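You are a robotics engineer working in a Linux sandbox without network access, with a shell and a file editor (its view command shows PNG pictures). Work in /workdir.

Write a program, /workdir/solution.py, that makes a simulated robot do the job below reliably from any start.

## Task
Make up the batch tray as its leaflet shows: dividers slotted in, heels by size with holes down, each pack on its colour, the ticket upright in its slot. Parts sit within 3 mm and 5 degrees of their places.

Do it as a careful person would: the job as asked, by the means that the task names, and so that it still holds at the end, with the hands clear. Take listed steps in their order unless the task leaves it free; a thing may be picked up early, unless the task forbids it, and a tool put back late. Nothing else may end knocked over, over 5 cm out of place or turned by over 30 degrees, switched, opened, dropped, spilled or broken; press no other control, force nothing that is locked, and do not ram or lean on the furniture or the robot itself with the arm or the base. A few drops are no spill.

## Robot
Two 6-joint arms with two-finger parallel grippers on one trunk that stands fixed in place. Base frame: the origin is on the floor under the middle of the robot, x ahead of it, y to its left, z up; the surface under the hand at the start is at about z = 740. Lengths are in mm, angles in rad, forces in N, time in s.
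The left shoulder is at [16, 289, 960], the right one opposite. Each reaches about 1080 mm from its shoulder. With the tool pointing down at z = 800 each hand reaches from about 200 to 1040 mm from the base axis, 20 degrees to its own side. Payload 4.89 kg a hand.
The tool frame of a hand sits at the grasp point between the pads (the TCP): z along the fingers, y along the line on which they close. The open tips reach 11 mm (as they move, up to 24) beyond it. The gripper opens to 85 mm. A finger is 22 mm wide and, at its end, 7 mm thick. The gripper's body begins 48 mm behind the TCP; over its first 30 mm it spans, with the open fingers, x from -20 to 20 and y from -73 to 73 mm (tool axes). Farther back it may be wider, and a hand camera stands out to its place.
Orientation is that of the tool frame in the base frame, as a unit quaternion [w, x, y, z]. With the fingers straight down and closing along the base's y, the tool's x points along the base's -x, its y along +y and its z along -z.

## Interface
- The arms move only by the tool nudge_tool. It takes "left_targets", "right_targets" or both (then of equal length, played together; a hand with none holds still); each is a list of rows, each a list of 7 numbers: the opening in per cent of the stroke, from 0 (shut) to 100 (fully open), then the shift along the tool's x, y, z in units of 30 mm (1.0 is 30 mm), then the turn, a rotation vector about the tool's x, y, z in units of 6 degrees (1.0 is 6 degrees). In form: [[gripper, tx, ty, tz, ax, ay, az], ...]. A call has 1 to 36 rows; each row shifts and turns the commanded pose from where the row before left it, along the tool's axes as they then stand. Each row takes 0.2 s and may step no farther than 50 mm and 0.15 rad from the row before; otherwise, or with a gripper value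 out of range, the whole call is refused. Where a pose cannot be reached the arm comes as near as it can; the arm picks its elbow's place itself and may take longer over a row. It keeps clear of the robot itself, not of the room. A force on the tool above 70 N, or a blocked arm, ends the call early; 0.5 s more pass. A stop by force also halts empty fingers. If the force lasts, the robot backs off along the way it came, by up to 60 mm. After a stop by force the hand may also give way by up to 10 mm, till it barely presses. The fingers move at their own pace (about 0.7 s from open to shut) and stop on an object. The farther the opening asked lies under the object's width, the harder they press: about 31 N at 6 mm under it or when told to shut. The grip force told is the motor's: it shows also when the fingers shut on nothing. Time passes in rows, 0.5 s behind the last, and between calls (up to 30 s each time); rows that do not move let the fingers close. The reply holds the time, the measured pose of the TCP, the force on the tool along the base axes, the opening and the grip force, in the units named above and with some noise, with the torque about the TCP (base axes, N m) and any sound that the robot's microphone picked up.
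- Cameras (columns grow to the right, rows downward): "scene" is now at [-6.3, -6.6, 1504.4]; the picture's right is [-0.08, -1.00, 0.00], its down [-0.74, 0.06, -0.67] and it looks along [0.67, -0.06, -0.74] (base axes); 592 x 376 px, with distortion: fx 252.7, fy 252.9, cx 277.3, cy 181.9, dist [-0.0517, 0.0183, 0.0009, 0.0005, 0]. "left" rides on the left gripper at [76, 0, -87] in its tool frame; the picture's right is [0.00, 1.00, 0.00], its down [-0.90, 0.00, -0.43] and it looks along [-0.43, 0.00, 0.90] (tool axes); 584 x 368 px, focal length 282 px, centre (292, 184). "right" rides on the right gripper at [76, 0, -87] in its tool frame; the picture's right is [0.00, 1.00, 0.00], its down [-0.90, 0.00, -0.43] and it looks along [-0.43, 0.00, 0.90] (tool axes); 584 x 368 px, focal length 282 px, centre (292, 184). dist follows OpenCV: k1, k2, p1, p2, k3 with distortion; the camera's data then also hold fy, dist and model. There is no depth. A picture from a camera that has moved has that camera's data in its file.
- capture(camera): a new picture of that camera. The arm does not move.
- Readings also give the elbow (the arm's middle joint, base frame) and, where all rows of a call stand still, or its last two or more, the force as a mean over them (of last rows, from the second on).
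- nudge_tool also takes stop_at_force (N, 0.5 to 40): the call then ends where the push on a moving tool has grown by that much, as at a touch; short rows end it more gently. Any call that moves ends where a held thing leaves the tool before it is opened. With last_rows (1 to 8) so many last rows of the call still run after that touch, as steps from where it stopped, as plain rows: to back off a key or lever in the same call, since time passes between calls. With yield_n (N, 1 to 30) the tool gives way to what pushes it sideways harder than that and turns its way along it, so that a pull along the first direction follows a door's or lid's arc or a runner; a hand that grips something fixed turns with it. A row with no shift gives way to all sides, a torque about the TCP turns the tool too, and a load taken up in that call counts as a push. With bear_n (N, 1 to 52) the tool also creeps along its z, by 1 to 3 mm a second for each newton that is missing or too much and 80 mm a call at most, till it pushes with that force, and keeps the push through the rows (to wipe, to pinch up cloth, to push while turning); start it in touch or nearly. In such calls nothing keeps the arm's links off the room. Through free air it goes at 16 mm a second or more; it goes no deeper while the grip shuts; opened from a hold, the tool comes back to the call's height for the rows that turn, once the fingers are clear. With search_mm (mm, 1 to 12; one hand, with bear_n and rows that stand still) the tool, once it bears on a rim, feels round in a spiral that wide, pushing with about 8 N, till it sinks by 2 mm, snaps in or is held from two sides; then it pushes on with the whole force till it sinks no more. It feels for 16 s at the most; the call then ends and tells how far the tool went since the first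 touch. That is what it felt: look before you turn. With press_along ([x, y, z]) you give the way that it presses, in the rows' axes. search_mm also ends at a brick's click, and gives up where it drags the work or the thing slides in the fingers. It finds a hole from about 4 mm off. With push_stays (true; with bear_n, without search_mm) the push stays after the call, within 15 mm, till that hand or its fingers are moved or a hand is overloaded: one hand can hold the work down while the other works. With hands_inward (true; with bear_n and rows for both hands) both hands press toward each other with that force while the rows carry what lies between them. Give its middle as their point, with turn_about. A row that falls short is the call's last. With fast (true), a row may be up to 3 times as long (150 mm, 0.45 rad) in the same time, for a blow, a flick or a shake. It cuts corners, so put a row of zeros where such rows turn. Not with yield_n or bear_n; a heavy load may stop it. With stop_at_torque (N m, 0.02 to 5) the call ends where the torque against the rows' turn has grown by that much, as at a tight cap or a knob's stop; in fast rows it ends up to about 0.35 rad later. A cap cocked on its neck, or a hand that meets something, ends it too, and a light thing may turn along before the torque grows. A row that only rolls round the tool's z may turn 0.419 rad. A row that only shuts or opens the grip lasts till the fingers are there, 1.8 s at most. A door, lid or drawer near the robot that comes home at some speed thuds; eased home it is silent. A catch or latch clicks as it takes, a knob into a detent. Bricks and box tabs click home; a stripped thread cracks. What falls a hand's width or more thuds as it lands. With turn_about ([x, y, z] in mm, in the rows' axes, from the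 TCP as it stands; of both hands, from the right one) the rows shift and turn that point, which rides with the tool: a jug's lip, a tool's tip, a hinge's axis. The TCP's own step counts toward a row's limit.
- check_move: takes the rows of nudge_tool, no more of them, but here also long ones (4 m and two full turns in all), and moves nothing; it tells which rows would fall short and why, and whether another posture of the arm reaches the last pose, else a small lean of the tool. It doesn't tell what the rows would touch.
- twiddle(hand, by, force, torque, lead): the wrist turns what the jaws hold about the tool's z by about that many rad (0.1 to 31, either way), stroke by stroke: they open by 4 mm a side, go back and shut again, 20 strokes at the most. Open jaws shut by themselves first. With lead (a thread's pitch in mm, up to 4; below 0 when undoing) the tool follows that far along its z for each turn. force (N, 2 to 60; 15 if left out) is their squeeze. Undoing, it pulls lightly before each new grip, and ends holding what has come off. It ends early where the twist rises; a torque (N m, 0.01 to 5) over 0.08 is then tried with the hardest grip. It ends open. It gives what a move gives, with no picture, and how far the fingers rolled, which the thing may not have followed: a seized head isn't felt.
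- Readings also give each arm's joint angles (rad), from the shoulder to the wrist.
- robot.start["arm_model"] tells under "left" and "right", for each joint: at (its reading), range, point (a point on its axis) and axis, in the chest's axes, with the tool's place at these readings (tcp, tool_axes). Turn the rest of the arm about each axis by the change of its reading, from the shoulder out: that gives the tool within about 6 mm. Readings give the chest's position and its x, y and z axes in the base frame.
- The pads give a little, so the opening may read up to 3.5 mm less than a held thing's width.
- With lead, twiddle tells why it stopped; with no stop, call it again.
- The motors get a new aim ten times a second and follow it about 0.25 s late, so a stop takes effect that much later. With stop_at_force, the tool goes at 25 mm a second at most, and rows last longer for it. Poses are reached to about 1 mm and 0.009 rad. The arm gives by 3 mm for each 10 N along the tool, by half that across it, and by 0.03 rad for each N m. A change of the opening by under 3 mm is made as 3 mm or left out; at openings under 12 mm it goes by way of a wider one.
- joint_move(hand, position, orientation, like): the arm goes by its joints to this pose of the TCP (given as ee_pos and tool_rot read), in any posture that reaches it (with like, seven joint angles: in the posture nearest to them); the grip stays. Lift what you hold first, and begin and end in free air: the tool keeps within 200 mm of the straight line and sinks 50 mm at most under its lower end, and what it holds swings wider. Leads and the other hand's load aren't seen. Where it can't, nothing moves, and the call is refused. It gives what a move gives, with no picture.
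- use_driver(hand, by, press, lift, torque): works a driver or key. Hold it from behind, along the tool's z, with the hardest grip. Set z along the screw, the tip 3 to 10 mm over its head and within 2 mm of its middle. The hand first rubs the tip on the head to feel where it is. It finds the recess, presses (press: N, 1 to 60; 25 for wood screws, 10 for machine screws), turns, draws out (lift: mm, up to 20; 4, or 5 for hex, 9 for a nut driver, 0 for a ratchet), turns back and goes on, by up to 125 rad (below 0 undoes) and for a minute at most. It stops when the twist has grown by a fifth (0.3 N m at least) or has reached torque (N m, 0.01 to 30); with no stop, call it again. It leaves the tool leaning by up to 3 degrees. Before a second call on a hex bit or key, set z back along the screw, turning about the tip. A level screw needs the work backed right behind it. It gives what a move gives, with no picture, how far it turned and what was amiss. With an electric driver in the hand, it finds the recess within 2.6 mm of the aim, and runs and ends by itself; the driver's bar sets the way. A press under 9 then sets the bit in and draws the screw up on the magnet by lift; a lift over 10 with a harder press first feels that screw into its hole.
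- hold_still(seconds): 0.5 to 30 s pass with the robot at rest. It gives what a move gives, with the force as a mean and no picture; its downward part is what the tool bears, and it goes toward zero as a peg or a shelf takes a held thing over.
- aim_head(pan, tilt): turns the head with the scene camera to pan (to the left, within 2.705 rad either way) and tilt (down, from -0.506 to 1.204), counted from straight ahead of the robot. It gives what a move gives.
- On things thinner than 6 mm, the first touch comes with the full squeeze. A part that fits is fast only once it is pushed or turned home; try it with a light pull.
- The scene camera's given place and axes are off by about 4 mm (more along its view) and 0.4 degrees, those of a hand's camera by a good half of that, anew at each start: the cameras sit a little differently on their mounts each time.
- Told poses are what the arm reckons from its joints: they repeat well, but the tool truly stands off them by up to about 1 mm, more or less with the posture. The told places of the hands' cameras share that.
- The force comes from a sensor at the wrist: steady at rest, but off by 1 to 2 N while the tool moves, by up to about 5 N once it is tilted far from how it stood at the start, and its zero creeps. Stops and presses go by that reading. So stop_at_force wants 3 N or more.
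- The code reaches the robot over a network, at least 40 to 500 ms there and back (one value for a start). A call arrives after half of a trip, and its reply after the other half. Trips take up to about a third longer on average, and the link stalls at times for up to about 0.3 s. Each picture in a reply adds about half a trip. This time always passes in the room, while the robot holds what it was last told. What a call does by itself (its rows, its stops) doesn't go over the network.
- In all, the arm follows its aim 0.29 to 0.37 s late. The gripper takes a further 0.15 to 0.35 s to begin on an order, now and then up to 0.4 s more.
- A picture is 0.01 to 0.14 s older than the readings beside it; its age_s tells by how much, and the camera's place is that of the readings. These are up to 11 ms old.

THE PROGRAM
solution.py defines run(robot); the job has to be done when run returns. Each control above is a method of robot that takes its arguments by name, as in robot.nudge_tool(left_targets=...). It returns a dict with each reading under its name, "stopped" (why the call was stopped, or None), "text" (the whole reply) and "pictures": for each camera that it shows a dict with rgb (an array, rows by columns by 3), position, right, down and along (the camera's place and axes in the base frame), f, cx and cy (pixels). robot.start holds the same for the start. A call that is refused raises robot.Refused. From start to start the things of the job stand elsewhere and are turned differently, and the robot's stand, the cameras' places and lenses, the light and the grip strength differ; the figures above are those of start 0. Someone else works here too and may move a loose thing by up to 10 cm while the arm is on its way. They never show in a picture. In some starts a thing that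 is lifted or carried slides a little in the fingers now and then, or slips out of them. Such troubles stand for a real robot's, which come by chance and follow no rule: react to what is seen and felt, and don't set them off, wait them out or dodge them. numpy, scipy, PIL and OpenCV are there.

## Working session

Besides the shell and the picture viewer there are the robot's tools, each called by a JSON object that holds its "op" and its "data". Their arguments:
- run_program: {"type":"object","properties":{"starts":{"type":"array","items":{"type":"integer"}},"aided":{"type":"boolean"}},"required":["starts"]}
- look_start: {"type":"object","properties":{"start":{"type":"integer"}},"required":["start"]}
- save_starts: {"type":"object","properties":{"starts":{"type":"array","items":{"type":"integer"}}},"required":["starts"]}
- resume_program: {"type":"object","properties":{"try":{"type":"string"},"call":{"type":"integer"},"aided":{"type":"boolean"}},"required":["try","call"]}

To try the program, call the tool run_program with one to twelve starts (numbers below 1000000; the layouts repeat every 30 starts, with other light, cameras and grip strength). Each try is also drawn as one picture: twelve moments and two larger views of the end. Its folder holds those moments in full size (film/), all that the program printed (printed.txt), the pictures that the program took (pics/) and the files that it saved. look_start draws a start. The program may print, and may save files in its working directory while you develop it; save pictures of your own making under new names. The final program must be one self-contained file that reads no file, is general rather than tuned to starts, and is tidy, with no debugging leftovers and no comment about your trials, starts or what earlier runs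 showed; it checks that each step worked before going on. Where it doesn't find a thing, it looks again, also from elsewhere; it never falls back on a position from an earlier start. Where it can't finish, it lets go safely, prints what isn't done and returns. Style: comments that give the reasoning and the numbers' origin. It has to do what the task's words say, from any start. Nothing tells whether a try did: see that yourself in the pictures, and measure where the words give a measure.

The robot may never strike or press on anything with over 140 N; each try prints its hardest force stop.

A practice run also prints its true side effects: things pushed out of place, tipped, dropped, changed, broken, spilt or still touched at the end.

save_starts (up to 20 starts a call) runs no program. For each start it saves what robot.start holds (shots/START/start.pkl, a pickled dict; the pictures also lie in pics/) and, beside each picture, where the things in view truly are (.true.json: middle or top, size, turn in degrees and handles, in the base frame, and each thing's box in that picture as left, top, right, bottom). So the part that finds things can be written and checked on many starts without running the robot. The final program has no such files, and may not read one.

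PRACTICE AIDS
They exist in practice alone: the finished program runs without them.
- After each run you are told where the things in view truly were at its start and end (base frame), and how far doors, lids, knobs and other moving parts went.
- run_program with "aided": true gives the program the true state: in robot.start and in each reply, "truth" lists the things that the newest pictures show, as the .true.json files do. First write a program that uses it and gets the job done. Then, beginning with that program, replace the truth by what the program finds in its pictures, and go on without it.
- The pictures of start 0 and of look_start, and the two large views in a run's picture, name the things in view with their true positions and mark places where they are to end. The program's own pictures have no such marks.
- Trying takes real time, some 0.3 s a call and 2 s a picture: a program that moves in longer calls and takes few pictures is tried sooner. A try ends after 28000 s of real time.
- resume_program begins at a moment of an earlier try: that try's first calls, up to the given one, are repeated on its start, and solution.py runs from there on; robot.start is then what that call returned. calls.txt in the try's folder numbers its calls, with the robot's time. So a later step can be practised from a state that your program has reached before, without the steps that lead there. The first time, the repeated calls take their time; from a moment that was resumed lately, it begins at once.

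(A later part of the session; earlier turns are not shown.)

```bash
cd /workdir && sed -n 345,660p src/7_job.py
```

```text
        arms.move(hand, tilted(way, -short, inside, slope), step=0.6, stop_at_force=3)
        wall = way * offset(tilted(way, 0, inside, slope) @ inverse(hold), arms.aim[hand] @ inverse(hold))[0]
        log('  at wall', bool(arms.reading['stopped']), round(wall, 1), arms.reading[hand + '_ft_force'])  #DEV
        seat = seat @ frame((way * (wall - (2.0 if kind is TICKET else 0.7)), 0, 0))
        arms.move(hand, tilted(way, 0, inside, 0), step=1.5, turn=0.015, stop_at_force=8)
        log('  level', bool(arms.reading['stopped']), arms.reading[hand + '_ft_force'], arms.reading[hand + '_ft_torque'])  #DEV
        return seat

    def lower(self, part, plan):
        """Carry a held part to its goal and down. Returns its pose, or None if it does not get there."""
        arms, scene, hand, grasp, kind = self.arms, self.scene, plan.hand, plan.grasp, part.kind
        goal = plan.goal
        self.carry(part, hand, grasp, raised(goal, BENCH + RIM + clearance(kind) - goal[2, 3]) @ grasp.hold)
        if scene.over_tray(goal):
            place, view = inverse(scene.tray) @ goal, arms.view(hand)
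            view.hide(apply(arms.pose(hand) @ inverse(grasp.hold), kind.body), margin=8)
            log('  held', true_error(arms, kind, arms.pose(hand) @ inverse(grasp.hold)))  #DEV
            if not self.follow_tray([view]):
                return None
            goal = scene.tray @ place
        tool = goal @ grasp.hold
        if kind.faces and any(within(scene.tray @ place, goal, NEAR_ENOUGH) for place in PLACES[kind]):
            seat = self.slot_in(hand, kind, grasp.hold, goal)
            tool = None if seat is None else seat @ grasp.hold
        else:
            arms.move(hand, raised(tool, arms.aim[hand][2, 3] - tool[2, 3]), step=10.0)
        if tool is None:
            arrived = False
        elif kind.family in ("heel", "pack"):
            fall = Planner(scene, part).fall(grasp, tool)
            # A heel that falls the last few millimetres lands a fifth of that toward its heavy back.
            drift = goal[:3, 0] * fall / 5 * (kind.family == "heel")
            left = self.feel(hand, frame(-drift) @ raised(tool, fall))
            log('  down: fall', round(fall, 1), 'left', round(left, 1))  #DEV
            arrived = left + fall < 13      # it may have sunk in the fingers, but on a divider it would stop 22 mm up
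        else:
            left = self.feel(hand, raised(tool, -8), force=6, slow=12) - 8      # it may have slid up in the fingers
            log('  seated', round(left, 1), arms.reading[hand + '_ft_force'])  #DEV
            # A divider may catch part way down. The ticket may have sunk in the fingers, but outside its slot it would stop 16 mm up.
            arrived = left < (10 if kind is TICKET else 2.5) or not scene.over_tray(goal)
        if arrived:
            return goal
        arms.move(hand, raised(arms.aim[hand], RIM), step=6.0)
        return None

    def deliver(self, part, plan):
        """Put a held part down. One that does not go in has slid in the fingers: it is put aside to be gripped anew."""
        scene, place = self.scene, inverse(self.scene.tray) @ plan.goal

        def lower_at(goals):
            other = Planner(scene, part).onward(plan.hand, plan.grasp, goals)
            return self.lower(part, other) if other else None

        pose = self.lower(part, plan)
        if pose is None and self.tray_lost:
            self.find_tray()
            pose = lower_at([(0, scene.tray @ place)])
        went_in = pose is not None
        if not went_in:
            print(f"The {part.kind} did not go in.")
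            aside = [(20 + distance(spot, plan.goal) / 50, spot) for spot in scene.resting_places(part)]
            aside += [] if part.home is None else [(0, part.home)]
            pose = lower_at(aside + [(200, scene.tray @ place)])        # or, with nowhere else to go, once more
            if pose is None:
                raise Trouble(f"the {part.kind} could not be put down")
        self.arms.let_go(plan.hand, RELEASE if part.kind.family in ("heel", "pack") else 14.0)
        self.withdraw(plan.hand)
        if went_in and is_level(pose):
            self.check(part, plan.hand, pose)
        else:
            part.lose((pose @ part.kind.middle)[:3, 3])

    def drag(self, part, plan, place):
        """Slide a part under the finger tips, which press on it lightly."""
        arms, hand = self.arms, plan.hand
        tool = self.hover_over(part, plan)
        self.approach(hand, tool, plan.grasp.width)
        # A touch 5 mm early is on some other thing, which must not be dragged along.
        if self.feel(hand, raised(tool, 14), slow=1) > 3 or self.feel(hand, raised(tool, -4), force=3.0) > 4 + 5:
            part.shunned.append(tool)
            part.lose(part.pose[:3, 3])
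            self.withdraw(hand)
            raise Trouble(f"the fingers met something over the {part.kind}")
        start = arms.aim[hand]
        end = self.scene.tray @ place @ inverse(part.pose) @ start
        pace, push = 1, 4
        if part.kind is CARD and is_level(part.pose):
            # It has far to go. A faster hand needs a harder push to stay in touch, and then gives way by 2 mm.
            pace, push, way = 4, 10, end[:3, 3] - start[:3, 3]
            end = frame(2 * way / max(np.linalg.norm(way), 1)) @ end
        arms.move(hand, *pace * [start], start, end, end, step=2.0 * pace, turn=0.03 * pace,
                  bear_n=push, press_along=(-start[2, :3]).tolist())
        log('  slide:', showd(end, arms.pose(hand)), arms.reading[hand + '_ft_force'])  #DEV
        arms.move(hand, raised(arms.aim[hand], 10), step=4.0)

    def shift(self, part, plan, place):
        """Slide a pack between the fingers: first at its present height, so that an end comes off a divider."""
        arms, hand, middle = self.arms, plan.hand, part.kind.middle
        pose, goal = self.seize(part, plan), self.scene.tray @ place
        now, then = (pose @ middle)[:3, 3], (goal @ middle)[:3, 3]
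        over = flat(*then[:2], now[2] + 1, yaw_of(goal) - yaw_of(pose)) @ frame(-now) @ pose
        arms.move(hand, raised(arms.aim[hand], 1), over @ plan.grasp.hold, step=2.0, turn=0.03, stop_at_force=10)
        self.feel(hand, goal @ plan.grasp.hold)
        log('  slide:', arms.reading[hand + '_ft_force'])  #DEV
        arms.let_go(hand, RELEASE)

    def slide(self, part, plan):
        place, part.slides = inverse(self.scene.tray) @ plan.goal, part.slides + 1
        (self.shift if part.kind.family == "pack" else self.drag)(part, plan, place)
        self.withdraw(plan.hand)
        self.check(part, plan.hand, self.scene.tray @ place)

    # ---- a ticket that has fallen on its face

    def scooping_place(self, card, goals):
        """The best place at the edge that the robot confirms, since the hand comes in low and near the trunk."""
        for hand in HANDS:
            self.park(hand)
        for place, onward in itertools.islice(CardPlanner(self.scene, card).scoops(goals), 60):
            start = hovering(raised(scooping(place, onward.grasp), -SCOOP_DROP))
            if self.arms.reaches(onward.hand, self.overhead(onward.hand, start), start, scooping(place, onward.grasp)):
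                return place, onward
        raise Trouble("there is no place to take the fallen ticket")

    def scoop(self, card, plan):
        """Reach under the ticket's overhanging top, tip it up and grip it."""
        arms, hand = self.arms, plan.hand
        tool = scooping(card.pose, plan.grasp)
        low = raised(tool, -SCOOP_DROP)
        self.park(OTHER[hand])
        self.travel(hand, hovering(low))
        self.approach(hand, low, SCOOP_OPENING)
        there = self.feel(hand, low) < 2
        log('  under', there, showd(low, arms.pose(hand)))  #DEV
        if there:
            arms.move(hand, tool, step=4.0)
        if not (there and arms.shut_on(hand, plan.grasp.width)):
            arms.grip(hand, SCOOP_OPENING)
            self.withdraw(hand)
            raise Trouble("the fingers did not get under the ticket")
        arms.move(hand, raised(tool, 20), step=6.0)

    def shove(self, card, plan):
        """Push a ticket that lies aslant by its edge. The finger tips would only skid on its slope."""
        hand, tool = plan.hand, self.hover_over(card, plan)
        card.shunned.append(tool)       # so that a push that does nothing is not tried twice
        self.approach(hand, tool, 0)
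        if self.feel(hand, tool, force=3.0) < 3:
            self.arms.move(hand, plan.goal @ plan.grasp.hold, step=3.0, stop_at_force=4)
        log('  shove', showd(plan.goal @ plan.grasp.hold, self.arms.pose(hand)), self.arms.reading[hand + '_ft_force'])  #DEV

    def rescue(self, part, goals):
        """It cannot be pinched off the bench. So slide by slide it goes part way over the front edge, to be taken by its faces."""
        card = Part(CARD)
        card.pose, card.shunned = part.pose @ flat(0, 0, 0, np.pi * (part.pose[2, 1] < 0)) @ inverse(TICKET_ON_CARD), part.shunned
        part.lose(card.pose[:3, 3])
        # On the bench its corners come out up to 3 mm off; the lowest thing for it to rest on is 8 mm high.
        height = apply(card.pose, CARD.body)[:, 2].max() - BENCH
        level = height < 6
        part.slides += not level
        if level:
            card.pose = flat(*card.pose[:2, 3], BENCH, yaw_of(card.pose))
        # Off the stand's foot it is slid, and off anything higher it is pushed; every third try goes the other way.
        if not level and (height > 17) == bool(part.slides % 3) and (plan := CardPlanner(self.scene, card).shove()):
            log('  leg shove', plan.hand, round(plan.price, 1), show(card.pose), '->', show(plan.goal))  #DEV
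            self.shove(card, plan)
        else:
            place, onward = self.scooping_place(card, goals)
            log('  rescue at', show(place), onward.hand, onward.price, show(onward.grasp.hold))  #DEV
            if place is card.pose:
                self.scoop(card, onward)
                self.deliver(part, onward)
                return
            plan = CardPlanner(self.scene, card).toward(place, 230 if level else 48)
            if not plan:
                raise Trouble("the fallen ticket cannot be slid toward the bench's edge")
            log('  leg', plan.hand, round(plan.price, 1), show(card.pose), '->', show(plan.goal))  #DEV
            self.drag(card, plan, inverse(self.scene.tray) @ plan.goal)
            part.lose(0.6 * plan.goal[:3, 3] + 0.4 * card.pose[:3, 3])     # it may have stayed behind the fingers
        self.withdraw(plan.hand)
        self.tray_lost = True       # the ticket can push it along with less force than a stop can be set to

    # ---- the steps

    def advance(self, part, places):
        """Do whatever brings a part nearer to one of its places."""
        kind, planner = part.kind, Planner(self.scene, part)
        dump(self, part)  #DEV
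        goals = [(0, self.scene.tray @ place) for place in places]
        goal = goals[0][1]
        log(f'{kind} t={self.arms.reading["clock"]} at', show(part.pose), 'off', showd(goal, part.pose))  #DEV
        in_its_cell = distance(part.pose, goal) < 25 and abs(wrap(yaw_of(part.pose) - yaw_of(goal))) < 50 * DEG
        slides = kind.family == "pack" or kind.family == "heel" and is_level(part.pose)
        slide = planner.slide(goal) if slides and in_its_cell else None
        # A slide is the gentler correction; where three have not done it, the part is lifted out again.
        if slide and part.slides < 3:
            return self.slide(part, slide)
        plan = planner.move(goals)
        if not plan or plan.price > 30:
            stopovers = [(price + 10, place) for price, place in planner.stopovers(goals)]
            options = [plan, planner.move(stopovers)]
            if kind.family == "divider" and kind.model(part.pose) is not kind.upright:
                home = [] if part.home is None else [(20, part.home)]
                options.append(planner.relay(goals + home + stopovers))
            plan = min(filter(None, options), key=lambda plan: plan.price, default=None)
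        if not plan and kind is TICKET and kind.model(part.pose) is not kind.upright:
            return self.rescue(part, goals)
        if not plan and not kind.faces and kind.model(part.pose) is kind.upright and (slide := slide or planner.make_room()):
            log('  make room', showd(part.pose, slide.goal))  #DEV
            return self.slide(part, slide)
        if not plan and kind.all_round:
            plan = planner.righting()
        if not plan:
            part.lose((part.pose @ kind.middle)[:3, 3])
            raise Cornered(f"there is no way to take the {kind}")
        log(f'  plan {type(plan).__name__} {plan.hand} price {plan.price:.1f} grasp {plan.grasp.price:.1f} to', show(inverse(self.scene.tray) @ plan.goal)[[0, 1, 2, 5]])  #DEV
        self.take(part, plan)
        if isinstance(plan, Relay):
            self.hand_over(part, plan)
            plan = plan.onward
        self.deliver(part, plan)

    def set_down(self, hand):
        """After trouble: lower whatever a hand still holds until it touches, and let go. Returns where."""
        if self.arms.load[hand]:
            with contextlib.suppress(Dropped):
                self.feel(hand, raised(self.arms.aim[hand], BENCH - self.arms.aim[hand][2, 3]))
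            point = self.arms.pose(hand)[:3, 3]
            self.arms.let_go(hand, 8.0)
            self.withdraw(hand)
            return point
        return None

    def in_place(self, part, places, limits):
        limits = IN_ITS_SLOT if part.kind.faces else limits
        return part.pose is not None and any(within(self.scene.tray @ place, part.pose, limits) for place in places)

    def bring(self, part, places):
        """Work at a part until it is seen in one of places, which are given in the tray's frame."""
        for attempt in range(MOST_TRIES + 1):
            if self.tray_lost:
                self.find_tray()
            if part.pose is None:
                self.find(part)
            if self.in_place(part, places, NEAR_ENOUGH if attempt < 4 else STILL_GOOD):
                log('  DONE', part.kind, showd(self.scene.tray @ places[0], part.pose)[[0, 1, 5]])  #DEV
                return
            if attempt < MOST_TRIES:
                try:
                    self.advance(part, places)
                except Trouble as trouble:
                    print(f"Trying again, as {trouble}.")
                    log('TROUBLE', trouble)  #DEV
                    for point in [getattr(trouble, "point", None)] + [self.set_down(hand) for hand in HANDS]:
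                        if point is not None:
                            part.lose(point)
                    # The leaflet leaves the order of two like parts free, and the other may be what is in the way.
                    for twin, its_places in self.undone[1:2] if isinstance(trouble, Cornered) else ():
                        if twin.kind is part.kind and twin is not part:
                            self.bring(twin, its_places)
        raise Trouble(f"the {part.kind} would not go into its place")

    def steps(self):
        """The leaflet's order: each part with its places. A plate that is the same at both ends has two."""
        steps = []
        for kind, places in PLACES.items():
            parts = [part for part in self.scene.parts if part.kind is kind]
            if kind.family == "heel":       # either heel of a pair may go into either cell
                def price(part, place):
                    plan = Planner(self.scene, part).move([(0, self.scene.tray @ place)])
                    return plan.price if plan else 100
                parts = min(parts, parts[::-1], key=lambda parts: sum(map(price, parts, places)))
            share = len(places) // len(parts)
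            steps += [(part, places[share * index:share * (index + 1)]) for index, part in enumerate(parts)]
        return steps

    def work(self):
        self.set_up()
        steps = self.steps()
        self.undone = list(steps)
        for _ in range(3):
            while self.undone:
                self.bring(*self.undone[0])
                self.undone.pop(0)
            self.inspect()
            self.undone = [step for step in steps if not self.in_place(*step, STILL_GOOD)]
            log('FINAL', [str(part.kind) for part, _ in self.undone], np.array([min(np.linalg.norm(offset(self.scene.tray @ place, part.pose)[:3]) for place in places) for part, places in steps if part.pose is not None]).round(1))  #DEV
            if not self.undone:
                return
        raise Trouble("the last inspection keeps finding parts out of place")

    def clear_hands(self):
        for hand in HANDS:
            with contextlib.suppress(Trouble):
                self.set_down(hand)
            with contextlib.suppress(Trouble):
                self.park(hand)


def within(place, pose, limits):
    miss = offset(place, pose)
    return np.linalg.norm(miss[:3]) < limits[0] and np.linalg.norm(miss[3:]) < limits[1]


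def run(robot):
    job = Job(robot)
    try:
        job.work()
        print("The tray is made up, and every part was seen in its place.")
    except Exception as trouble:        # whatever it is, the hands still have to let go and come clear
        undone = "everything" if job.undone is None else ", ".join(str(part.kind) for part, _ in job.undone)
        print(f"Stopped, as {trouble}. Not done: {undone or 'the last inspection'}.")
        log('FAILED', trouble, __import__('traceback').format_exc())  #DEV
    job.clear_hands()
    log('END', job.arms.reading['clock'])  #DEV
```

```bash
cd /workdir && sed -n 1,260p src/6_plan.py
```

```text
# --------------------------------------------------------------------------------- planning

HOVER = 75.0        # from this far over its grasp a part lies in the middle of the hand's picture
RELEASE = 2.0       # the fingers open this much beyond a part's width to let it go
MOST_FALL = 9.0     # where the fingers do not fit beside a heel or pack, it may be let go this far up
MOST_SLANT = 58 * DEG       # beyond this the gripper's body comes down to the bench
RELAY_POINT = (580.0, 0.0, 930.0)       # between the arms, 160 mm over the tray
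RELAY_GAP = 55.0    # along a divider that both hands hold; their linkages are 40 mm wide
# To scoop the fallen ticket up, the open fingers come at 45 degrees and this far below their grasp: the
# upper one then passes 7 mm over it, and the lower one 5 mm under its overhanging top.
SCOOP_OPENING, SCOOP_DROP = 42, 34.0


@functools.cache
def hand_points(opening):
    """Points all over the fingers, the gripper and its camera."""
    return np.concatenate([np.linspace(a, b, 12) for body in finger_bodies(opening) + HAND_BODIES
                           for a, b in itertools.combinations(body, 2)])


def tool_at(tips, yaw, width, lean=0.0, roll=0.0):
    """The tool's pose with the middle between its finger tips at that point."""
    return flat(*tips, yaw) @ frame(turn=(roll, 0, 0)) @ pitched(lean) @ DOWN @ frame((0, 0, -tip_reach(width)))


def hovering(tool):
    """Straight back along the fingers, which costs no reach when they lean outward."""
    return tool @ frame((0, 0, -HOVER))


def scooping(card, grasp):
    """The tool's pose with the fallen ticket in its grasp, once that is tipped up about its foot."""
    return card @ TICKET_ON_CARD @ frame(turn=(-np.pi / 4, 0, 0)) @ grasp.take


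# take and hold are the tool's pose in the part's frame before and after the fingers shut; gap is the
# least room between the open fingers and the part.
Grasp = collections.namedtuple("Grasp", "price take hold width gap")
Plan = collections.namedtuple("Plan", "price hand grasp goal")
Relay = collections.namedtuple("Relay", "price hand grasp goal onward")


def by_price(options):
    return sorted(options, key=lambda option: option[0])


def pack_section(kind, x):
    """Middle, direction and width of a pack's arc at x."""
    ring = along(np.r_[kind.outline, kind.outline[:1]], 0.25)[0]
    yaw = -np.arcsin(x / 125.0)     # the radius of its middle line
    on_line = ring[np.abs(apply(inverse(flat(x, 0, 0, yaw)), at_height(ring, 0))[:, 0]) < 0.3]
    near, far = on_line[on_line[:, 1].argmin()], on_line[on_line[:, 1].argmax()]
    return *(near + far) / 2, yaw, np.linalg.norm(far - near)


def grip_spots(kind, lifting):
    """Where a part can be gripped: x, y, the direction of the pads, width, top, depth and price."""
    if kind.family == "heel":
        length, width, height = HEEL_SIZE[kind.name]
        x = HEEL_WIDEST * length - 2        # the straight flanks lie in front of the widest place
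        # A heel is widest at its top, so 7 mm of it are enough, and the fingers stay out of its cell.
        return [(x, 0, 0, width, height + HEEL_SLOPE * x, 7, 0),
                (0, 0, np.pi / 2, length, height - HEEL_SLOPE * length / 2, 5, 8)]
    if kind.family == "pack":
        # Held off its middle, it swings down by 20 degrees once it is lifted.
        return [(*pack_section(kind, x), PACK_HEIGHT, 7, abs(x) / 1.5) for x in ((0,) if lifting else (0, -28, 28))]
    if kind.family == "divider":
        # Clear of the notches, and of the long dividers that a short one crosses.
        xs = (-12, 22, -46, 56, -105, 100, -145, 145) if kind.name == "long" else (0, -16, 16, -64, 64, -102, 102)
        return [(x, 0, 0, DIVIDER_THICKNESS, DIVIDER_HEIGHT, 15, abs(x - xs[0]) / 4) for x in xs]
    # As deep as leaves the finger tips 13 mm over its slot.
    return [(x, 0, 0, TICKET_SIZE[1], TICKET_SIZE[2], 26, abs(x) / 5) for x in (0, -18, 18)]


@functools.cache
def grasps(kind, lifting=True):
    """The ways to take a part, the plainest first.

    A lean about the line on which the fingers close gains reach and leaves the pads upright. A roll
    across it is for what cannot be reached otherwise: one finger then stands higher than the other.
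    """
    found = []
    rolls = [0] if kind.family == "divider" else range(-20, 21, 4)
    spots = [spot + (3.0,) for spot in grip_spots(kind, lifting)]
    if kind.family in ("heel", "pack"):     # for tight places: less deep, and with less room beside the part
        spots += [(*spot[:5], 4, spot[6] + 16, 1.5) for spot in grip_spots(kind, lifting)]
    for spot, flip, lean, roll in itertools.product(spots, (0, np.pi), range(-42, 43, 7), rolls):
        x, y, yaw, width, top, depth, price, gap = spot
        price += abs(lean) / 3 + abs(roll) * 2
        lean, roll = lean * DEG, roll * DEG
        step = width / 2 * np.sin(abs(roll))
        z = max(top - depth - step, 1 + 11 * np.sin(abs(lean)) + step + 7 * np.sin(abs(roll)))
        if kind is TICKET:
            # The pads tip the ticket to their own slant, over the edge of its stand's 30 mm foot.
            hold = tool_at((x, y, z), yaw + flip, width, lean)
            edge = frame((0, -15 * np.sign(roll), -kind.rest))
            take = edge @ frame(turn=(roll, 0, 0)) @ inverse(edge) @ hold
            found.append(Grasp(price, take, hold, width, 8 + (top + kind.rest) * np.sin(abs(roll))))
        elif z + step < top - 3.5:
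            take = tool_at((x, y, z), yaw + flip, width, lean, roll)
            # A pack gives more on its bulging side than on its hollow one, and so moves that way in the grip.
            hold = frame((0, -1.1, 0)) @ take if kind.family == "pack" else take
            found.append(Grasp(price, take, hold, width, gap + step))
    return by_price(found)


def edge_grasps(kind, side):
    """The ways to take a divider by its two long edges when its side +y or -y is up."""
    lying, found = kind.middle @ frame(turn=(-side * np.pi / 2, 0, 0)), []
    xs = np.linspace(-1, 1, 19) * (kind.half_length - 10)
    for x, flip, lean, beyond in itertools.product(xs, (0, np.pi), (0, -12, 12, -24, 24), (3, -0.3, -1.3)):
        z = -DIVIDER_THICKNESS / 2 - beyond + 11 * np.sin(abs(lean) * DEG)
        hold = lying @ tool_at((x, 0, z), flip, DIVIDER_HEIGHT, lean * DEG)
        found.append(Grasp(abs(x) / 15 + abs(lean) / 2 + 2 * (3 - beyond), hold, hold, DIVIDER_HEIGHT, 2.5))
    return by_price(found)


def heel_top(kind):
    return frame((0, 0, HEEL_SIZE[kind.name][2]), (0, -np.arctan(HEEL_SLOPE), 0))


def holes_up(kind):
    """The pose of a heel that rests on its top, against the ground under it."""
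    return frame(turn=(np.pi, 0, 0)) @ inverse(heel_top(kind))


def tipped(kind, grasp, angle):
    """A heel tipped up over the edge of its underside, so that the hand in that grasp stands more upright."""
    axis = np.cross((0, 0, 1), grasp.hold[:3, 2]) + 1e-9
    turn = frame(turn=angle * axis / np.linalg.norm(axis))
    edge = kind.body[apply(turn, kind.body)[:, 2].argmin()]
    return frame(edge) @ turn @ frame(-edge)


@functools.cache
def all_round_grasps(kind):
    """The ways to take a heel that has turned over: across it, along it or by its faces."""
    length, width, height = HEEL_SIZE[kind.name]
    found = []
    for (price, yaw, span), flip, lean, shallow in itertools.product(
            ((0, 0, width - 1), (8, 90, length - 1)), (0, 180), np.arange(-110, 111, 5) * DEG, (0, 5)):
        # Leaning fingers go on past the middle, so that the pads lie over it.
        tips = (-8 * np.sin(lean), 0, 1.5 + shallow + 11 * abs(np.sin(lean)))
        found.append((price + shallow + 10 * abs(lean), flat(0, 0, 0, (yaw + flip) * DEG) @ tool_at(tips, 0, span, lean), span))
    for yaw, roll in itertools.product(np.arange(0, 360, 15) * DEG, (1, -1)):
        # The pads meet the wedge where it is thickest under them.
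        reach = apply(flat(0, 0, 0, yaw), corners((-11, 11), (-6 * roll, -width / 2 * roll), (0,)))
        span = height + HEEL_SLOPE * reach[:, 0].max()
        found.append((6, flat(0, 0, 0, yaw) @ tool_at((0, -6 * roll, span / 2), 0, span, roll=roll * np.pi / 2), span))
    return by_price(Grasp(price, *2 * [inverse(holes_up(kind)) @ tool], span, 3.0) for price, tool, span in found)


def scoop_grasps():
    """The ways to take the fallen ticket.

    The fingers aim 16 mm deep, which keeps the lower one off the bench. The ticket clings to that one
    where it was first touched, some 8 mm from its top, and its foot slides away by the rest.
    """
    _, width, height = TICKET_SIZE
    return [Grasp(abs(x) / 5 + abs(lean) / 3, *(tool_at((x, 0, height - depth), flip, width, lean * DEG) for depth in (16, 8)), width, 0)
            for x, flip, lean in itertools.product((0, -18, 18), (0, np.pi), range(-28, 29, 7))]


def presses(kind, pose):
    """The ways to set the finger tips on a part's top to slide it: apart if it lies level, or else together."""
    if kind.family == "heel":
        spots, yaws, opening = [(0, heel_top(kind))], (0, 180), HEEL_SIZE[kind.name][1] - 20
    else:
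        spots, yaws, opening = [(0, frame((0, 0, kind.height)))], range(0, 360, 45), 26
        if not is_level(pose):
            # Pressed at its lowest place, it does not drag along what it rests on.
            rim = at_height(grown(kind.outline, -4.0), kind.height)
            heights = apply(pose, rim)[:, 2]
            lowest = rim[heights < heights.min() + 1.5].mean(0)
            spots = [(20 * (1 - share), frame(lowest * (share, share, 1))) for share in (1, 0.7, 0.35, 0)]
    opening, found = opening * is_level(pose), []
    tips = corners((-11, 11), (-opening / 2 - 7, opening / 2 + 7), (tip_reach(opening),))
    for (price, top), yaw, lean in itertools.product(spots, yaws, range(-42, 43, 7)):
        tool = tool_at((0, 0, 0), yaw * DEG, opening, lean * DEG)
        if not is_level(pose):
            tool = inverse(pose @ top) @ flat(*(pose @ top)[:3, 3], yaw_of(pose)) @ tool
        # The fingers touch with whatever of their tips comes first.
        ends = apply(tool, tips)
        hold = top @ frame(-ends[ends[:, 2] < ends[:, 2].min() + 0.8].mean(0)) @ tool
        found.append(Grasp(price + abs(lean) / 3, hold, hold, opening, 0))
    return by_price(found)


class Planner:
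    """Chooses hand and grasp for one part among the things as they now stand. Prices are about in mm of error risked."""

    def __init__(self, scene, part):
        self.scene, self.part, self.kind = scene, part, part.kind
        self.relief = scene.relief(without=part)

    def fits(self, tool, opening):
        return self.relief.lift_needed(tool, hand_points(round(opening))) <= 0.5

    def opening(self, grasp, tool):
        """The widest opening, up to 6 mm a side more than needed, from which the fingers shut on the part alone."""
        widths = [grasp.width + 1] + [min(STROKE, grasp.width + 2 * (grasp.gap + spare)) for spare in (0, 2, 4, 6)]
        free = list(itertools.takewhile(lambda width: self.fits(tool, width), widths))[1:]
        return min(free[::-1], key=lambda width: self.doubt(tool, width), default=None)

    def doubt(self, tool, opening):
        return self.scene.surroundings.doubt(tool, hand_points(round(opening))[::2])

    def fall(self, grasp, tool):
        return max(0.0, self.relief.lift_needed(tool, hand_points(round(grasp.width + RELEASE))))

    def risk(self, tool, opening):
        """The price of perhaps meeting a strange thing, or whatever stopped the hand before."""
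        misses = [offset(tool, shunned) / np.repeat([15, 15 * DEG], 3) for shunned in self.part.shunned]
        return 200 * np.sqrt(self.doubt(tool, opening)) + sum(30 * np.exp(-miss @ miss) for miss in misses)

    def strain(self, hand, *tools, spare=0.0):
        """Short reaches and a wrist far from its stops leave room for corrections."""
        price = 0.0
        for tool in tools:
            if tool[2, 2] > -np.cos(MOST_SLANT) or not (posture := Posture(hand, tool)).possible(spare):
                return np.inf
            # The wrist's housing stands out by some 70 mm, and has to stay over the tray.
            if posture.knuckle[2] < BENCH + RIM + 77 and self.scene.surroundings.inland(posture.knuckle) > -70:
                return np.inf
            price = max(price, posture.stretch / 300 + abs(posture.roll) / 2)
        return price

    def price_to_take(self, hand, grasp, pose):
        tool = pose @ grasp.take
        price = grasp.price + self.strain(hand, tool, hovering(tool))
        opening = self.opening(grasp, tool) if price < np.inf else None
        return price + self.risk(tool, opening) if opening else np.inf

    def price_to_put(self, hand, grasp, goal):
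        tool = goal @ grasp.hold
        # In the tray the goal is still to be corrected by sight and touch, and is reached from over the rim.
        price = (self.strain(hand, tool, raised(tool, RIM + clearance(self.kind)), spare=4)
                 if self.scene.over_tray(goal) else self.strain(hand, tool, hovering(tool)))
        if price < np.inf:
            fall = self.fall(grasp, tool)
            most = MOST_FALL if self.kind.family in ("heel", "pack") else 0.5
            price += fall + self.risk(tool, grasp.width) if fall <= most else np.inf
        return price

    def onward(self, hand, grasp, goals, paid=0.0, limit=np.inf):
        """The cheapest of goals, a list of (price, pose), for a hand that holds the part; None if none is under limit."""
        best = None
        for price, goal in by_price(goals):
            if paid + price >= limit:
                break
            price += paid + self.price_to_put(hand, grasp, goal)
            if price < limit:
                best, limit = Plan(price, hand, grasp, goal), price
        return best

    def cheapest(self, choices, goals_for):
        """The cheapest plan with one of those grasps and one of the goals that go with it, or None."""
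        best, limit = None, np.inf
        for grasp, hand in itertools.product(choices, HANDS):
```

```bash
cd /workdir && sed -n 260,490p src/6_plan.py; cat src/4_arms.py
```

```text
        for grasp, hand in itertools.product(choices, HANDS):
            if grasp.price < limit and (paid := self.price_to_take(hand, grasp, self.part.pose)) < limit:
                best = self.onward(hand, grasp, goals_for(grasp), paid, limit) or best
                limit = best.price if best else limit
        return best

    def move(self, goals):
        """The cheapest way for one hand to take the part to one of goals, or None."""
        return self.cheapest(grasps(self.kind), lambda grasp: goals)

    def righting(self):
        """For a heel that has turned over: a move that stands it on an edge, from where it settles on its underside.

        It would balance at 72 degrees. From holes up, the hand has to lean by 55 degrees one way and then
        the other; where there is no room for that, the heel is first laid in the open as it is.
        """
        kind, choices = self.kind, all_round_grasps(self.kind)
        places = [place for place in self.scene.resting_places(self.part) if not self.scene.over_tray(place)]
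        leaning = [grasp for grasp in choices
                   if grasp.hold[2, 2] < np.cos(62 * DEG) and (holes_up(kind) @ grasp.hold)[2, 2] < -np.cos(MOST_SLANT)]
        in_the_open = [(20 + min(self.price_to_take(hand, grasp, pose) for grasp in leaning for hand in HANDS), pose)
                       for pose in (place @ holes_up(kind) for place in places)]

        def goals_for(grasp):
            stances = [(price, tipped(kind, grasp, angle * DEG)) for price, angle in ((0, 45), (4, 54), (10, 61))]
            return in_the_open + [(price, place @ stance) for price, stance in stances for place in places]

        return self.cheapest(choices, goals_for)

    def stopovers(self, goals):
        """The resting places from which one hand can go on to one of goals, with the price of that."""
        ways = (self.onward(hand, grasp, goals) for grasp, hand in itertools.product(grasps(self.kind), HANDS))
        ways = list(itertools.islice(filter(None, ways), 16))
        places = [(min((way.price + self.price_to_take(way.hand, way.grasp, place) for way in ways), default=np.inf), place)
                  for place in self.scene.resting_places(self.part)]
        return [place for place in places if place[0] < np.inf]

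    def relay(self, goals):
        """For a divider on its side: one hand takes it by its edges, and the other from that one by its faces.

        A quarter turn would lay one hand on the bench. So each hand turns by an eighth, to its own side.
        """
        side, best, limit = np.sign(self.part.pose[2, 1]), None, np.inf
        for hand, yaw in itertools.product(HANDS, (0, -25, 25)):
            way_round = 0 if side == SIDE[hand] else 180
            station = (flat(*RELAY_POINT, (way_round + yaw) * DEG) @ frame(turn=(side * np.pi / 4, 0, 0))
                       @ inverse(self.kind.middle))
            seconds = [self.onward(OTHER[hand], grasp, goals, grasp.price + self.strain(
                OTHER[hand], station @ grasp.hold, hovering(station @ grasp.hold))) for grasp in grasps(self.kind)]
            seconds = by_price(filter(None, seconds))
            for grasp in edge_grasps(self.kind, side):
                second = next((plan for plan in seconds
                               if abs(plan.grasp.hold[0, 3] - grasp.hold[0, 3]) >= RELAY_GAP), None)
                if second and grasp.price + second.price < limit:
                    price = (second.price + abs(yaw) / 10 + self.strain(hand, station @ grasp.hold)
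                             + self.price_to_take(hand, grasp, self.part.pose))
                    if price < limit:
                        best, limit = Relay(price, hand, grasp, station, second), price
        return best

    def holds(self):
        """The ways to get hold of the part without lifting it, as (price, hand, grasp).

        The finger tips' rubber holds a heel better than the wood under it does. A pack has to be gripped.
        """
        pose = self.part.pose
        if self.kind.family == "pack":
            found = [(self.price_to_take(hand, grasp, pose), hand, grasp)
                     for grasp, hand in itertools.product(grasps(self.kind, lifting=False), HANDS)]
        else:
            found = [(press.price + self.strain(hand, tool, hovering(tool), spare=4) + self.risk(tool, press.width), hand, press)
                     for press, hand in itertools.product(presses(self.kind, pose), HANDS)
                     if self.fits(tool := pose @ press.hold, press.width)]
        return by_price(hold for hold in found if hold[0] < np.inf)

    def slide(self, goal):
        """The cheapest way to slide the part to goal, or None."""
        return next((Plan(price, hand, grasp, goal) for price, hand, grasp in self.holds
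                     if self.strain(hand, goal @ grasp.hold, spare=4) < np.inf
                     and self.fits(goal @ grasp.hold, grasp.width + RELEASE)), None)

    def make_room(self):
        """For a part that the fingers cannot get round: the shortest slide to where they can, or None."""
        kind, pose = self.kind, self.part.pose
        x, y, _ = (pose @ kind.middle)[:3, 3]
        lying = flat(x, y, BENCH + FLOOR * self.scene.over_tray(pose), yaw_of(pose))

        def sunk(shift, turn):
            """How much of it would be in other things, if it lay level there."""
            return np.mean(self.relief.depths(apply(frame(shift) @ lying @ flat(0, 0, 0, turn), kind.body)) > 1)

        shifts = [(x, y, 0) for x, y in itertools.product(range(-60, 61, 4), repeat=2)]
        turns = np.array((0, 22, -22, 45, -45) if is_level(pose) else (0,)) * DEG
        moves = by_price((np.hypot(*shift[:2]) + abs(turn) / DEG / 2, np.array(shift), turn)
                         for shift, turn in itertools.product(shifts, turns))
        plain, fallback = [grasp for grasp in grasps(kind) if grasp.price < 17 and grasp.hold[2, 2] < -0.98], None
        for _, shift, turn in moves:
            if sunk(shift, turn) or max(sunk(t * shift, t * turn) for t in (0.25, 0.5, 0.75)) > sunk(0 * shift, 0) + 0.03:
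                continue
            end = frame(shift) @ lying @ flat(0, 0, 0, turn)
            goal = end @ inverse(lying) @ pose
            if self.scene.surroundings.inland(end[:3, 3]) > 30 and any(
                    self.price_to_take(hand, grasp, end) < 30 for grasp in plain for hand in HANDS):
                if plan := self.slide(goal):
                    return plan
            elif not is_level(pose):        # at least it comes to lie level
                fallback = fallback or self.slide(goal)
        return fallback


class CardPlanner(Planner):
    """Finds the fallen ticket a way to the bench's front edge, and a grasp there."""

    def __init__(self, scene, card):
        super().__init__(scene, card)
        # The toll for sliding it by one cell is 1, and 1 more for each cell of it that is in another thing.
        surroundings = scene.surroundings
        self.cell, self.cells = surroundings.cell, surroundings.cells
        blocked = (self.relief.heights[::self.cell, ::self.cell] > 0) | (surroundings.heights > 0) | surroundings.brink
        outline = (at_height(CARD_OUTLINE, 0) @ card.pose[:3, :3].T)[:, :2] / self.cell + 15
        footprint = cv2.fillConvexPoly(np.zeros((31, 31), np.float32), np.round(outline).astype(np.int32), 1)
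        self.tolls = 1 + cv2.filter2D(blocked.astype(np.float32), -1, cv2.GaussianBlur(footprint, (0, 0), 1.5))

    def tolls_to(self, point):
        """From each cell, the sum of the tolls on the cheapest way to point."""
        total = np.full_like(self.tolls, 1e9)
        total[self.cells(point)] = 0
        for _ in range(max(total.shape)):
            total = np.minimum(total, cv2.erode(total, None) + self.tolls)
        return total

    def touches(self, points):
        return self.relief.depths(points).max() > -0.5 or self.scene.surroundings.doubt(frame(), points) > 0

    def straight_slide(self, goal, freely):
        """A slide on which the hand meets nothing, and if freely, neither does the ticket; or None."""
        for price, hand, press in self.holds:
            start, end = self.part.pose @ press.hold, goal @ press.hold
            if self.strain(hand, end, hovering(end), spare=4) < np.inf:
                dared, top = self.doubt(start, press.width), apply(inverse(press.hold), CARD.upright.points)
                if all(self.strain(hand, tool) < np.inf and self.fits(tool, press.width)
                       and self.doubt(tool, press.width) <= dared and not (freely and self.touches(apply(tool, top)))
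                       for tool in path(hand, start, end, 12.0, 0.15)):
                    return Plan(price, hand, press, goal)
        return None

    def fan(self, longest):
        """Straight shifts in 36 directions, cell by cell, and the cells that they lead to."""
        ways, lengths = np.arange(0, 360, 10) * DEG, np.arange(self.cell, longest, self.cell)
        shifts = np.c_[np.cos(ways), np.sin(ways), 0 * ways][:, None] * lengths[:, None]
        return shifts, self.cells(self.part.pose[:3, 3] + shifts)

    def toward(self, place, longest):
        """The next slide on the way to place, or None."""
        pose, turning = self.part.pose, self.turning_place(place)
        goal = place if abs(wrap(yaw_of(place) - yaw_of(pose))) < 3 * DEG else turning
        if distance(pose, goal) < longest and (plan := self.straight_slide(goal, freely=True)):
            return plan
        shifts, cells = self.fan(longest)
        # Way made now is counted cheaper, and none under 24 mm is tried, so that the slides are few and long.
        totals = np.cumsum(0.8 * self.tolls[cells] - 0.3, 1) + self.tolls_to(turning[:3, 3])[cells]
        plans = (self.straight_slide(frame(shift) @ pose, freely=False)
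                 for shift in shifts[:, 5:].reshape(-1, 3)[np.argsort(totals[:, 5:], None)[:200:4]])
        return next(filter(None, plans), None)

    def pushes(self, shift, toll):
        """The ways to push the ticket's edge with the shut fingers, where it stands at least 4 mm over their tips."""
        pose, fingers = self.part.pose, hand_points(0)
        lane = flat(*pose[:2, 3], BENCH, np.arctan2(shift[1], shift[0]))
        rim, card = apply(inverse(lane) @ pose, CARD.upright.points), Relief().draw([apply(pose, CARD.upright.points)])
        run_up = -8 * lane[:3, 0]
        for aside, yaw, lean in itertools.product((0, -12, 12), (90, 270, 0, 180), range(-42, 43, 14)):
            x, _, z = min(rim[np.abs(rim[:, 1] - aside) < 8], key=lambda point: point[0])
            hold = lane @ tool_at((x - 13, aside, 0), yaw * DEG, 0, lean * DEG)
            lift = 2 + max(self.relief.lift_needed(frame(step) @ hold, fingers) for step in np.linspace(run_up, shift, 9))
            hold = raised(hold, lift)
            take, end = frame(run_up) @ hold, frame(shift) @ hold
            if lift < z - 4 and all(card.lift_needed(take @ frame((0, 0, -back)), fingers) < 0 for back in (0, 15, 30)):
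                price = toll + abs(lean) / 3 + abs(aside) / 4 + lift / 2 + self.risk(take, 0) + self.risk(end, 0)
                grasp = Grasp(price, inverse(pose) @ take, inverse(pose) @ hold, 0, 0)
                for hand in HANDS:
                    yield Plan(price + self.strain(hand, hovering(take), take, end, hovering(end)), hand, grasp, frame(shift) @ pose)

    def shove(self):
        """The push of 52 to 80 mm that best brings the ticket off what it leans on and into the open, or None."""
        shifts, cells = self.fan(82)
        shifts, totals = shifts[:, 12:], (np.cumsum(self.tolls[cells], 1) + 6 * self.tolls[cells])[:, 12:]
        plans = [plan for way, end in enumerate(totals.argmin(1)) for plan in self.pushes(shifts[way, end], totals[way, end] / 20)]
        return next((plan for plan in by_price(plans) if plan.price < np.inf), None)

    @staticmethod
    def turning_place(place):
        """The ticket turns with the fingers only while the bench is under both of their tips."""
        return frame((40, 0, 0)) @ place

    def can_scoop(self, place, plan, spare):
        """Whether all of the hand that comes lower than the ticket stays that far out from the bench's edge."""
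        tool = scooping(place, plan.grasp)
        low = raised(tool, -SCOOP_DROP)
        points = apply(low, hand_points(SCOOP_OPENING))
        return (self.scene.surroundings.inland(points[self.relief.depths(points) > -3]).max() < -spare
                and self.strain(plan.hand, tool, low, hovering(low)) < np.inf)

    def scoops(self, goals):
        """Places over the edge, each with a plan from there to one of goals: first where it lies, if that will do."""
        pose, edge = self.part.pose, self.scene.surroundings.edge
        plans = [self.onward(hand, grasp, goals, grasp.price) for grasp, hand in itertools.product(scoop_grasps(), HANDS)]
        plans, tolls = by_price(filter(None, plans))[:24], self.tolls_to(pose[:3, 3])
        yield from ((pose, plan) for plan in plans if is_level(pose) and self.can_scoop(pose, plan, spare=2.5))
        disc, found = level_grid((0, 0), 48, self.cell, 1).reshape(-1, 3), []
        # Its top has to point out over the edge; it may do so already.
        now = yaw_of(inverse(edge) @ pose)
        yaws = np.r_[np.linspace(-135, -45, 5) * DEG, now]
        for inland, y, yaw in itertools.product((14, 11, 8), range(-450, 451, 30), yaws):
            place, turn = edge @ flat(inland, y, 0, yaw), abs(wrap(yaw - now))
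            turning = self.turning_place(place)[:3, 3]
            if not self.touches(turning + disc):
                # The farther in its middle, the safer it lies. A turn takes one more slide.
                price = tolls[self.cells(turning)] / 5 + abs(y) / 60 - 2 * inland + 12 * (turn > DEG) + 3 * turn
                found += [(price + plan.price, place, plan) for plan in plans]
        yield from ((place, plan) for _, place, plan in by_price(found) if self.can_scoop(place, plan, spare=5))


def clearance(kind):
    """How far over other things a part is carried: it may swing by 5 degrees in the fingers, and sink by 6 mm or, the ticket, by 18."""
    return (20 if kind.family == "ticket" else 8) + 0.1 * kind.half_length

# ------------------------------------------------------------------------------------- arms

STROKE = 85.0
DOWN = frame(turn=(0, np.pi, 0))        # fingers down, the camera toward -x
CAMERA_IN_TOOL = np.array([76.0, 0.0, -87.9])
CAMERA_TILT = 25.5 * DEG
# From robot.start["arm_model"]: where each arm's first axis stands, its two long links, how far the
# wrist lies to the side of them and ahead of them, and the length from the wrist to the TCP.
ARM_BASE = (60.0, 420.0, 960.0)
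UPPER_ARM, FOREARM = 425.0, 392.0
WRIST_ASIDE, WRIST_AHEAD, TOOL_LENGTH = 134.0, 100.0, 242.0
ROLL_LIMIT = 3.054


class Trouble(Exception):
    """A step did not work."""


class Cornered(Trouble):
    """The fingers cannot get at a part."""


class Dropped(Trouble):
    def __init__(self, point):
        super().__init__("the part has left the fingers")
        self.point = point


class Posture:
    """How an arm stands, elbow up, with its tool at a pose."""

    def __init__(self, hand, pose):
        base, axis = np.multiply(ARM_BASE, (1, SIDE[hand], 1)), pose[:3, 2]
        wrist = pose[:3, 3] - TOOL_LENGTH * axis
        self.radius = np.linalg.norm((wrist - base)[:2])
        self.heading = (np.arctan2(*(wrist - base)[1::-1])
                        + SIDE[hand] * np.arcsin(min(1.0, WRIST_ASIDE / self.radius)))
        aside = np.array([-np.sin(self.heading), np.cos(self.heading), 0])
        ahead = np.cross(axis, aside)
        ahead /= np.linalg.norm(ahead)
        self.knuckle = wrist - WRIST_AHEAD * ahead
        self.stretch = np.linalg.norm(self.knuckle + SIDE[hand] * WRIST_ASIDE * aside - base)
        self.roll = np.arctan2(np.cross(ahead, pose[:3, 0]) @ axis, -ahead @ pose[:3, 0])

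    def possible(self, spare=0.0):
        """With a little in hand at full stretch and at the wrist's stop, and not folded onto itself."""
        return (self.stretch < UPPER_ARM + FOREARM - 6 - spare and abs(self.roll) < ROLL_LIMIT - 0.06
                and self.radius > 280)


def drawn_in(hand, pose):
    """The pose, shifted toward the arm's base as far as it has to be for the arm to reach it."""
    inward = np.r_[np.multiply(ARM_BASE, (1, SIDE[hand], 1))[:2] - pose[:2, 3], 0]
    while Posture(hand, pose).stretch > UPPER_ARM + FOREARM - 6:
        pose = frame(0.002 * inward) @ pose
    return pose


def lean_and_yaw(pose):
    """A tool's turn as a yaw about the vertical, followed by a lean about a level axis."""
    axis = np.cross((0, 0, -1), pose[:3, 2])
    sine = np.linalg.norm(axis)
    lean = axis * np.arctan2(sine, -pose[2, 2]) / max(sine, 1e-9)
    return lean, yaw_of(frame(turn=-lean) @ pose @ DOWN)


def path(hand, start, goal, step, turn):
    """Poses along the straight line to goal. The yaw goes the way round that the wrist allows."""
    (lean0, yaw0), (lean1, yaw1) = lean_and_yaw(start), lean_and_yaw(goal)
    a, b = Posture(hand, start), Posture(hand, goal)
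    swing = b.roll - a.roll + b.heading - a.heading
    swing += wrap(yaw1 - yaw0 - swing)
    shift = goal[:3, 3] - start[:3, 3]
    count = int(max(np.linalg.norm(shift) / step, (abs(swing) + np.linalg.norm(lean1 - lean0)) / turn)) + 1
    return [frame(start[:3, 3] + t * shift, lean0 + t * (lean1 - lean0)) @ flat(0, 0, 0, yaw0 + t * swing) @ DOWN
            for t in np.arange(1, count + 1) / count]


def camera_at(position, yaw, pitch):
    """The tool pose that puts the hand camera there, looking pitch ahead of straight down."""
    return flat(*position, yaw) @ pitched(CAMERA_TILT - pitch) @ DOWN @ frame(-CAMERA_IN_TOOL)


def camera_on(target, reach, yaw, slant):
    """Look at target from reach away, slant off the vertical. It shows above the fingers in the picture."""
    ray = np.array([np.sin(slant) * np.cos(yaw), np.sin(slant) * np.sin(yaw), -np.cos(slant)])
    return camera_at(target - reach * ray, yaw, slant + 10 * DEG)


class Arms:
    """Moves the hands to poses in the base frame and takes their pictures."""

    def __init__(self, robot):
        self.robot, self.reading = robot, robot.start
        self.aim = {hand: self.pose(hand) for hand in HANDS}    # where nudge_tool's next rows start from
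        self.opening = {hand: STROKE for hand in HANDS}
        self.load = {hand: None for hand in HANDS}      # the width of what a hand holds
        self.mount = {hand: np.zeros(6) for hand in HANDS}

    def pose(self, hand):
        w, x, y, z = self.reading[f"{hand}_tool_rot"]
        return frame(self.reading[f"{hand}_ee_pos"], Rotation.from_quat([x, y, z, w]).as_rotvec())

    def width(self, hand):
        return self.reading[f"{hand}_gripper_width"]

    def rows(self, hand, way):
        steps = [offset(a, b) / np.repeat([30, 6 * DEG], 3) for a, b in zip([self.aim[hand]] + way, way)]
        return [[100 * self.opening[hand] / STROKE] + step.tolist() for step in steps]

    def way_through(self, hand, goals, step, turn):
        return [pose for start, goal in zip((self.aim[hand],) + goals, goals) for pose in path(hand, start, goal, step, turn)]

    def reaches(self, hand, *goals):
        """Ask the robot, which also knows where an arm would meet the trunk."""
        rows = self.rows(hand, self.way_through(hand, goals, 150.0, 0.4))
        return "every row is in reach" in self.robot.check_move(**{f"{hand}_targets": rows})["text"]

    def play(self, poses, **options):
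        """Run each hand through its list of poses. Returns why that was stopped, if it was."""
        count = max(map(len, poses.values()))
        rows = {hand: self.rows(hand, way + way[-1:] * (count - len(way))) for hand, way in poses.items()}
        for first in range(0, count, 36):
            try:
                self.reading = self.robot.nudge_tool(
                    **{f"{hand}_targets": rows[hand][first:first + 36] for hand in rows}, **options)
            except self.robot.Refused as refusal:
                self.aim = {hand: self.pose(hand) for hand in HANDS}
                raise Trouble(f"a move was refused ({refusal})") from None
            # A row that falls short ends the call too, but only the text tells of it.
            stop = self.reading["stopped"] or ("out of reach" if "out of reach" in self.reading["text"] else None)
            if stop:
                break
        for hand, way in poses.items():
            # A pose is reached to about a millimetre, so a reading only pulls the reckoned aim part of
            # the way. After a stop, or where the arm fell short, the reading is all there is.
            miss = offset(way[-1], self.pose(hand))
            lost = stop or "bear_n" in options or np.linalg.norm(miss[:3]) > 4 or np.linalg.norm(miss[3:]) > 2 * DEG
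            miss *= 1.0 if lost else 0.0 if options else 0.3
            self.aim[hand] = way[-1] @ frame(miss[:3], miss[3:])
        for hand in HANDS:
            if self.load[hand] and not self.grips(hand, self.load[hand]):
                self.load[hand] = None
                raise Dropped(self.pose(hand)[:3, 3])
        return stop

    def grips(self, hand, width):
        """Empty fingers go on to the opening asked, 7 mm under the width; on a thing they stop at most 3.5 mm under it."""
        stop = self.reading["stopped"] or ""
        return max(0.7, width - 5) < self.width(hand) < width + 3 and not ("left the tool" in stop and f"{hand} hand" in stop)

    def move(self, hand, *goals, step=45.0, turn=0.14, **options):
        return self.play({hand: self.way_through(hand, goals, step, turn)}, **options)

    def move_both(self, goals):
        return self.play({hand: path(hand, self.aim[hand], goal, 45.0, 0.14) for hand, goal in goals.items()})

    def grip(self, hand, opening):
        """Set the fingers and wait for them."""
        self.opening[hand] = float(np.clip(opening, 0, STROKE))
        self.play({hand: [self.aim[hand]] * 3})

    def shut_on(self, hand, width):
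        """Grip a thing of that width with the full squeeze. Returns whether it is there."""
        self.grip(hand, width - 7)
        if self.grips(hand, width):
            self.load[hand] = self.width(hand)
        return bool(self.load[hand])

    def let_go(self, hand, margin):
        width, self.load[hand] = self.load[hand] or self.width(hand), None
        self.grip(hand, width + margin)

    def view(self, hand):
        view = View(hand, self.robot.capture(camera=hand)["pictures"][hand], self.mount[hand])
        for other in HANDS:
            for body in finger_bodies(self.width(other)) + (HAND_BODIES if other != hand else []):
                view.hide(apply(self.pose(other), body))
        return view
```

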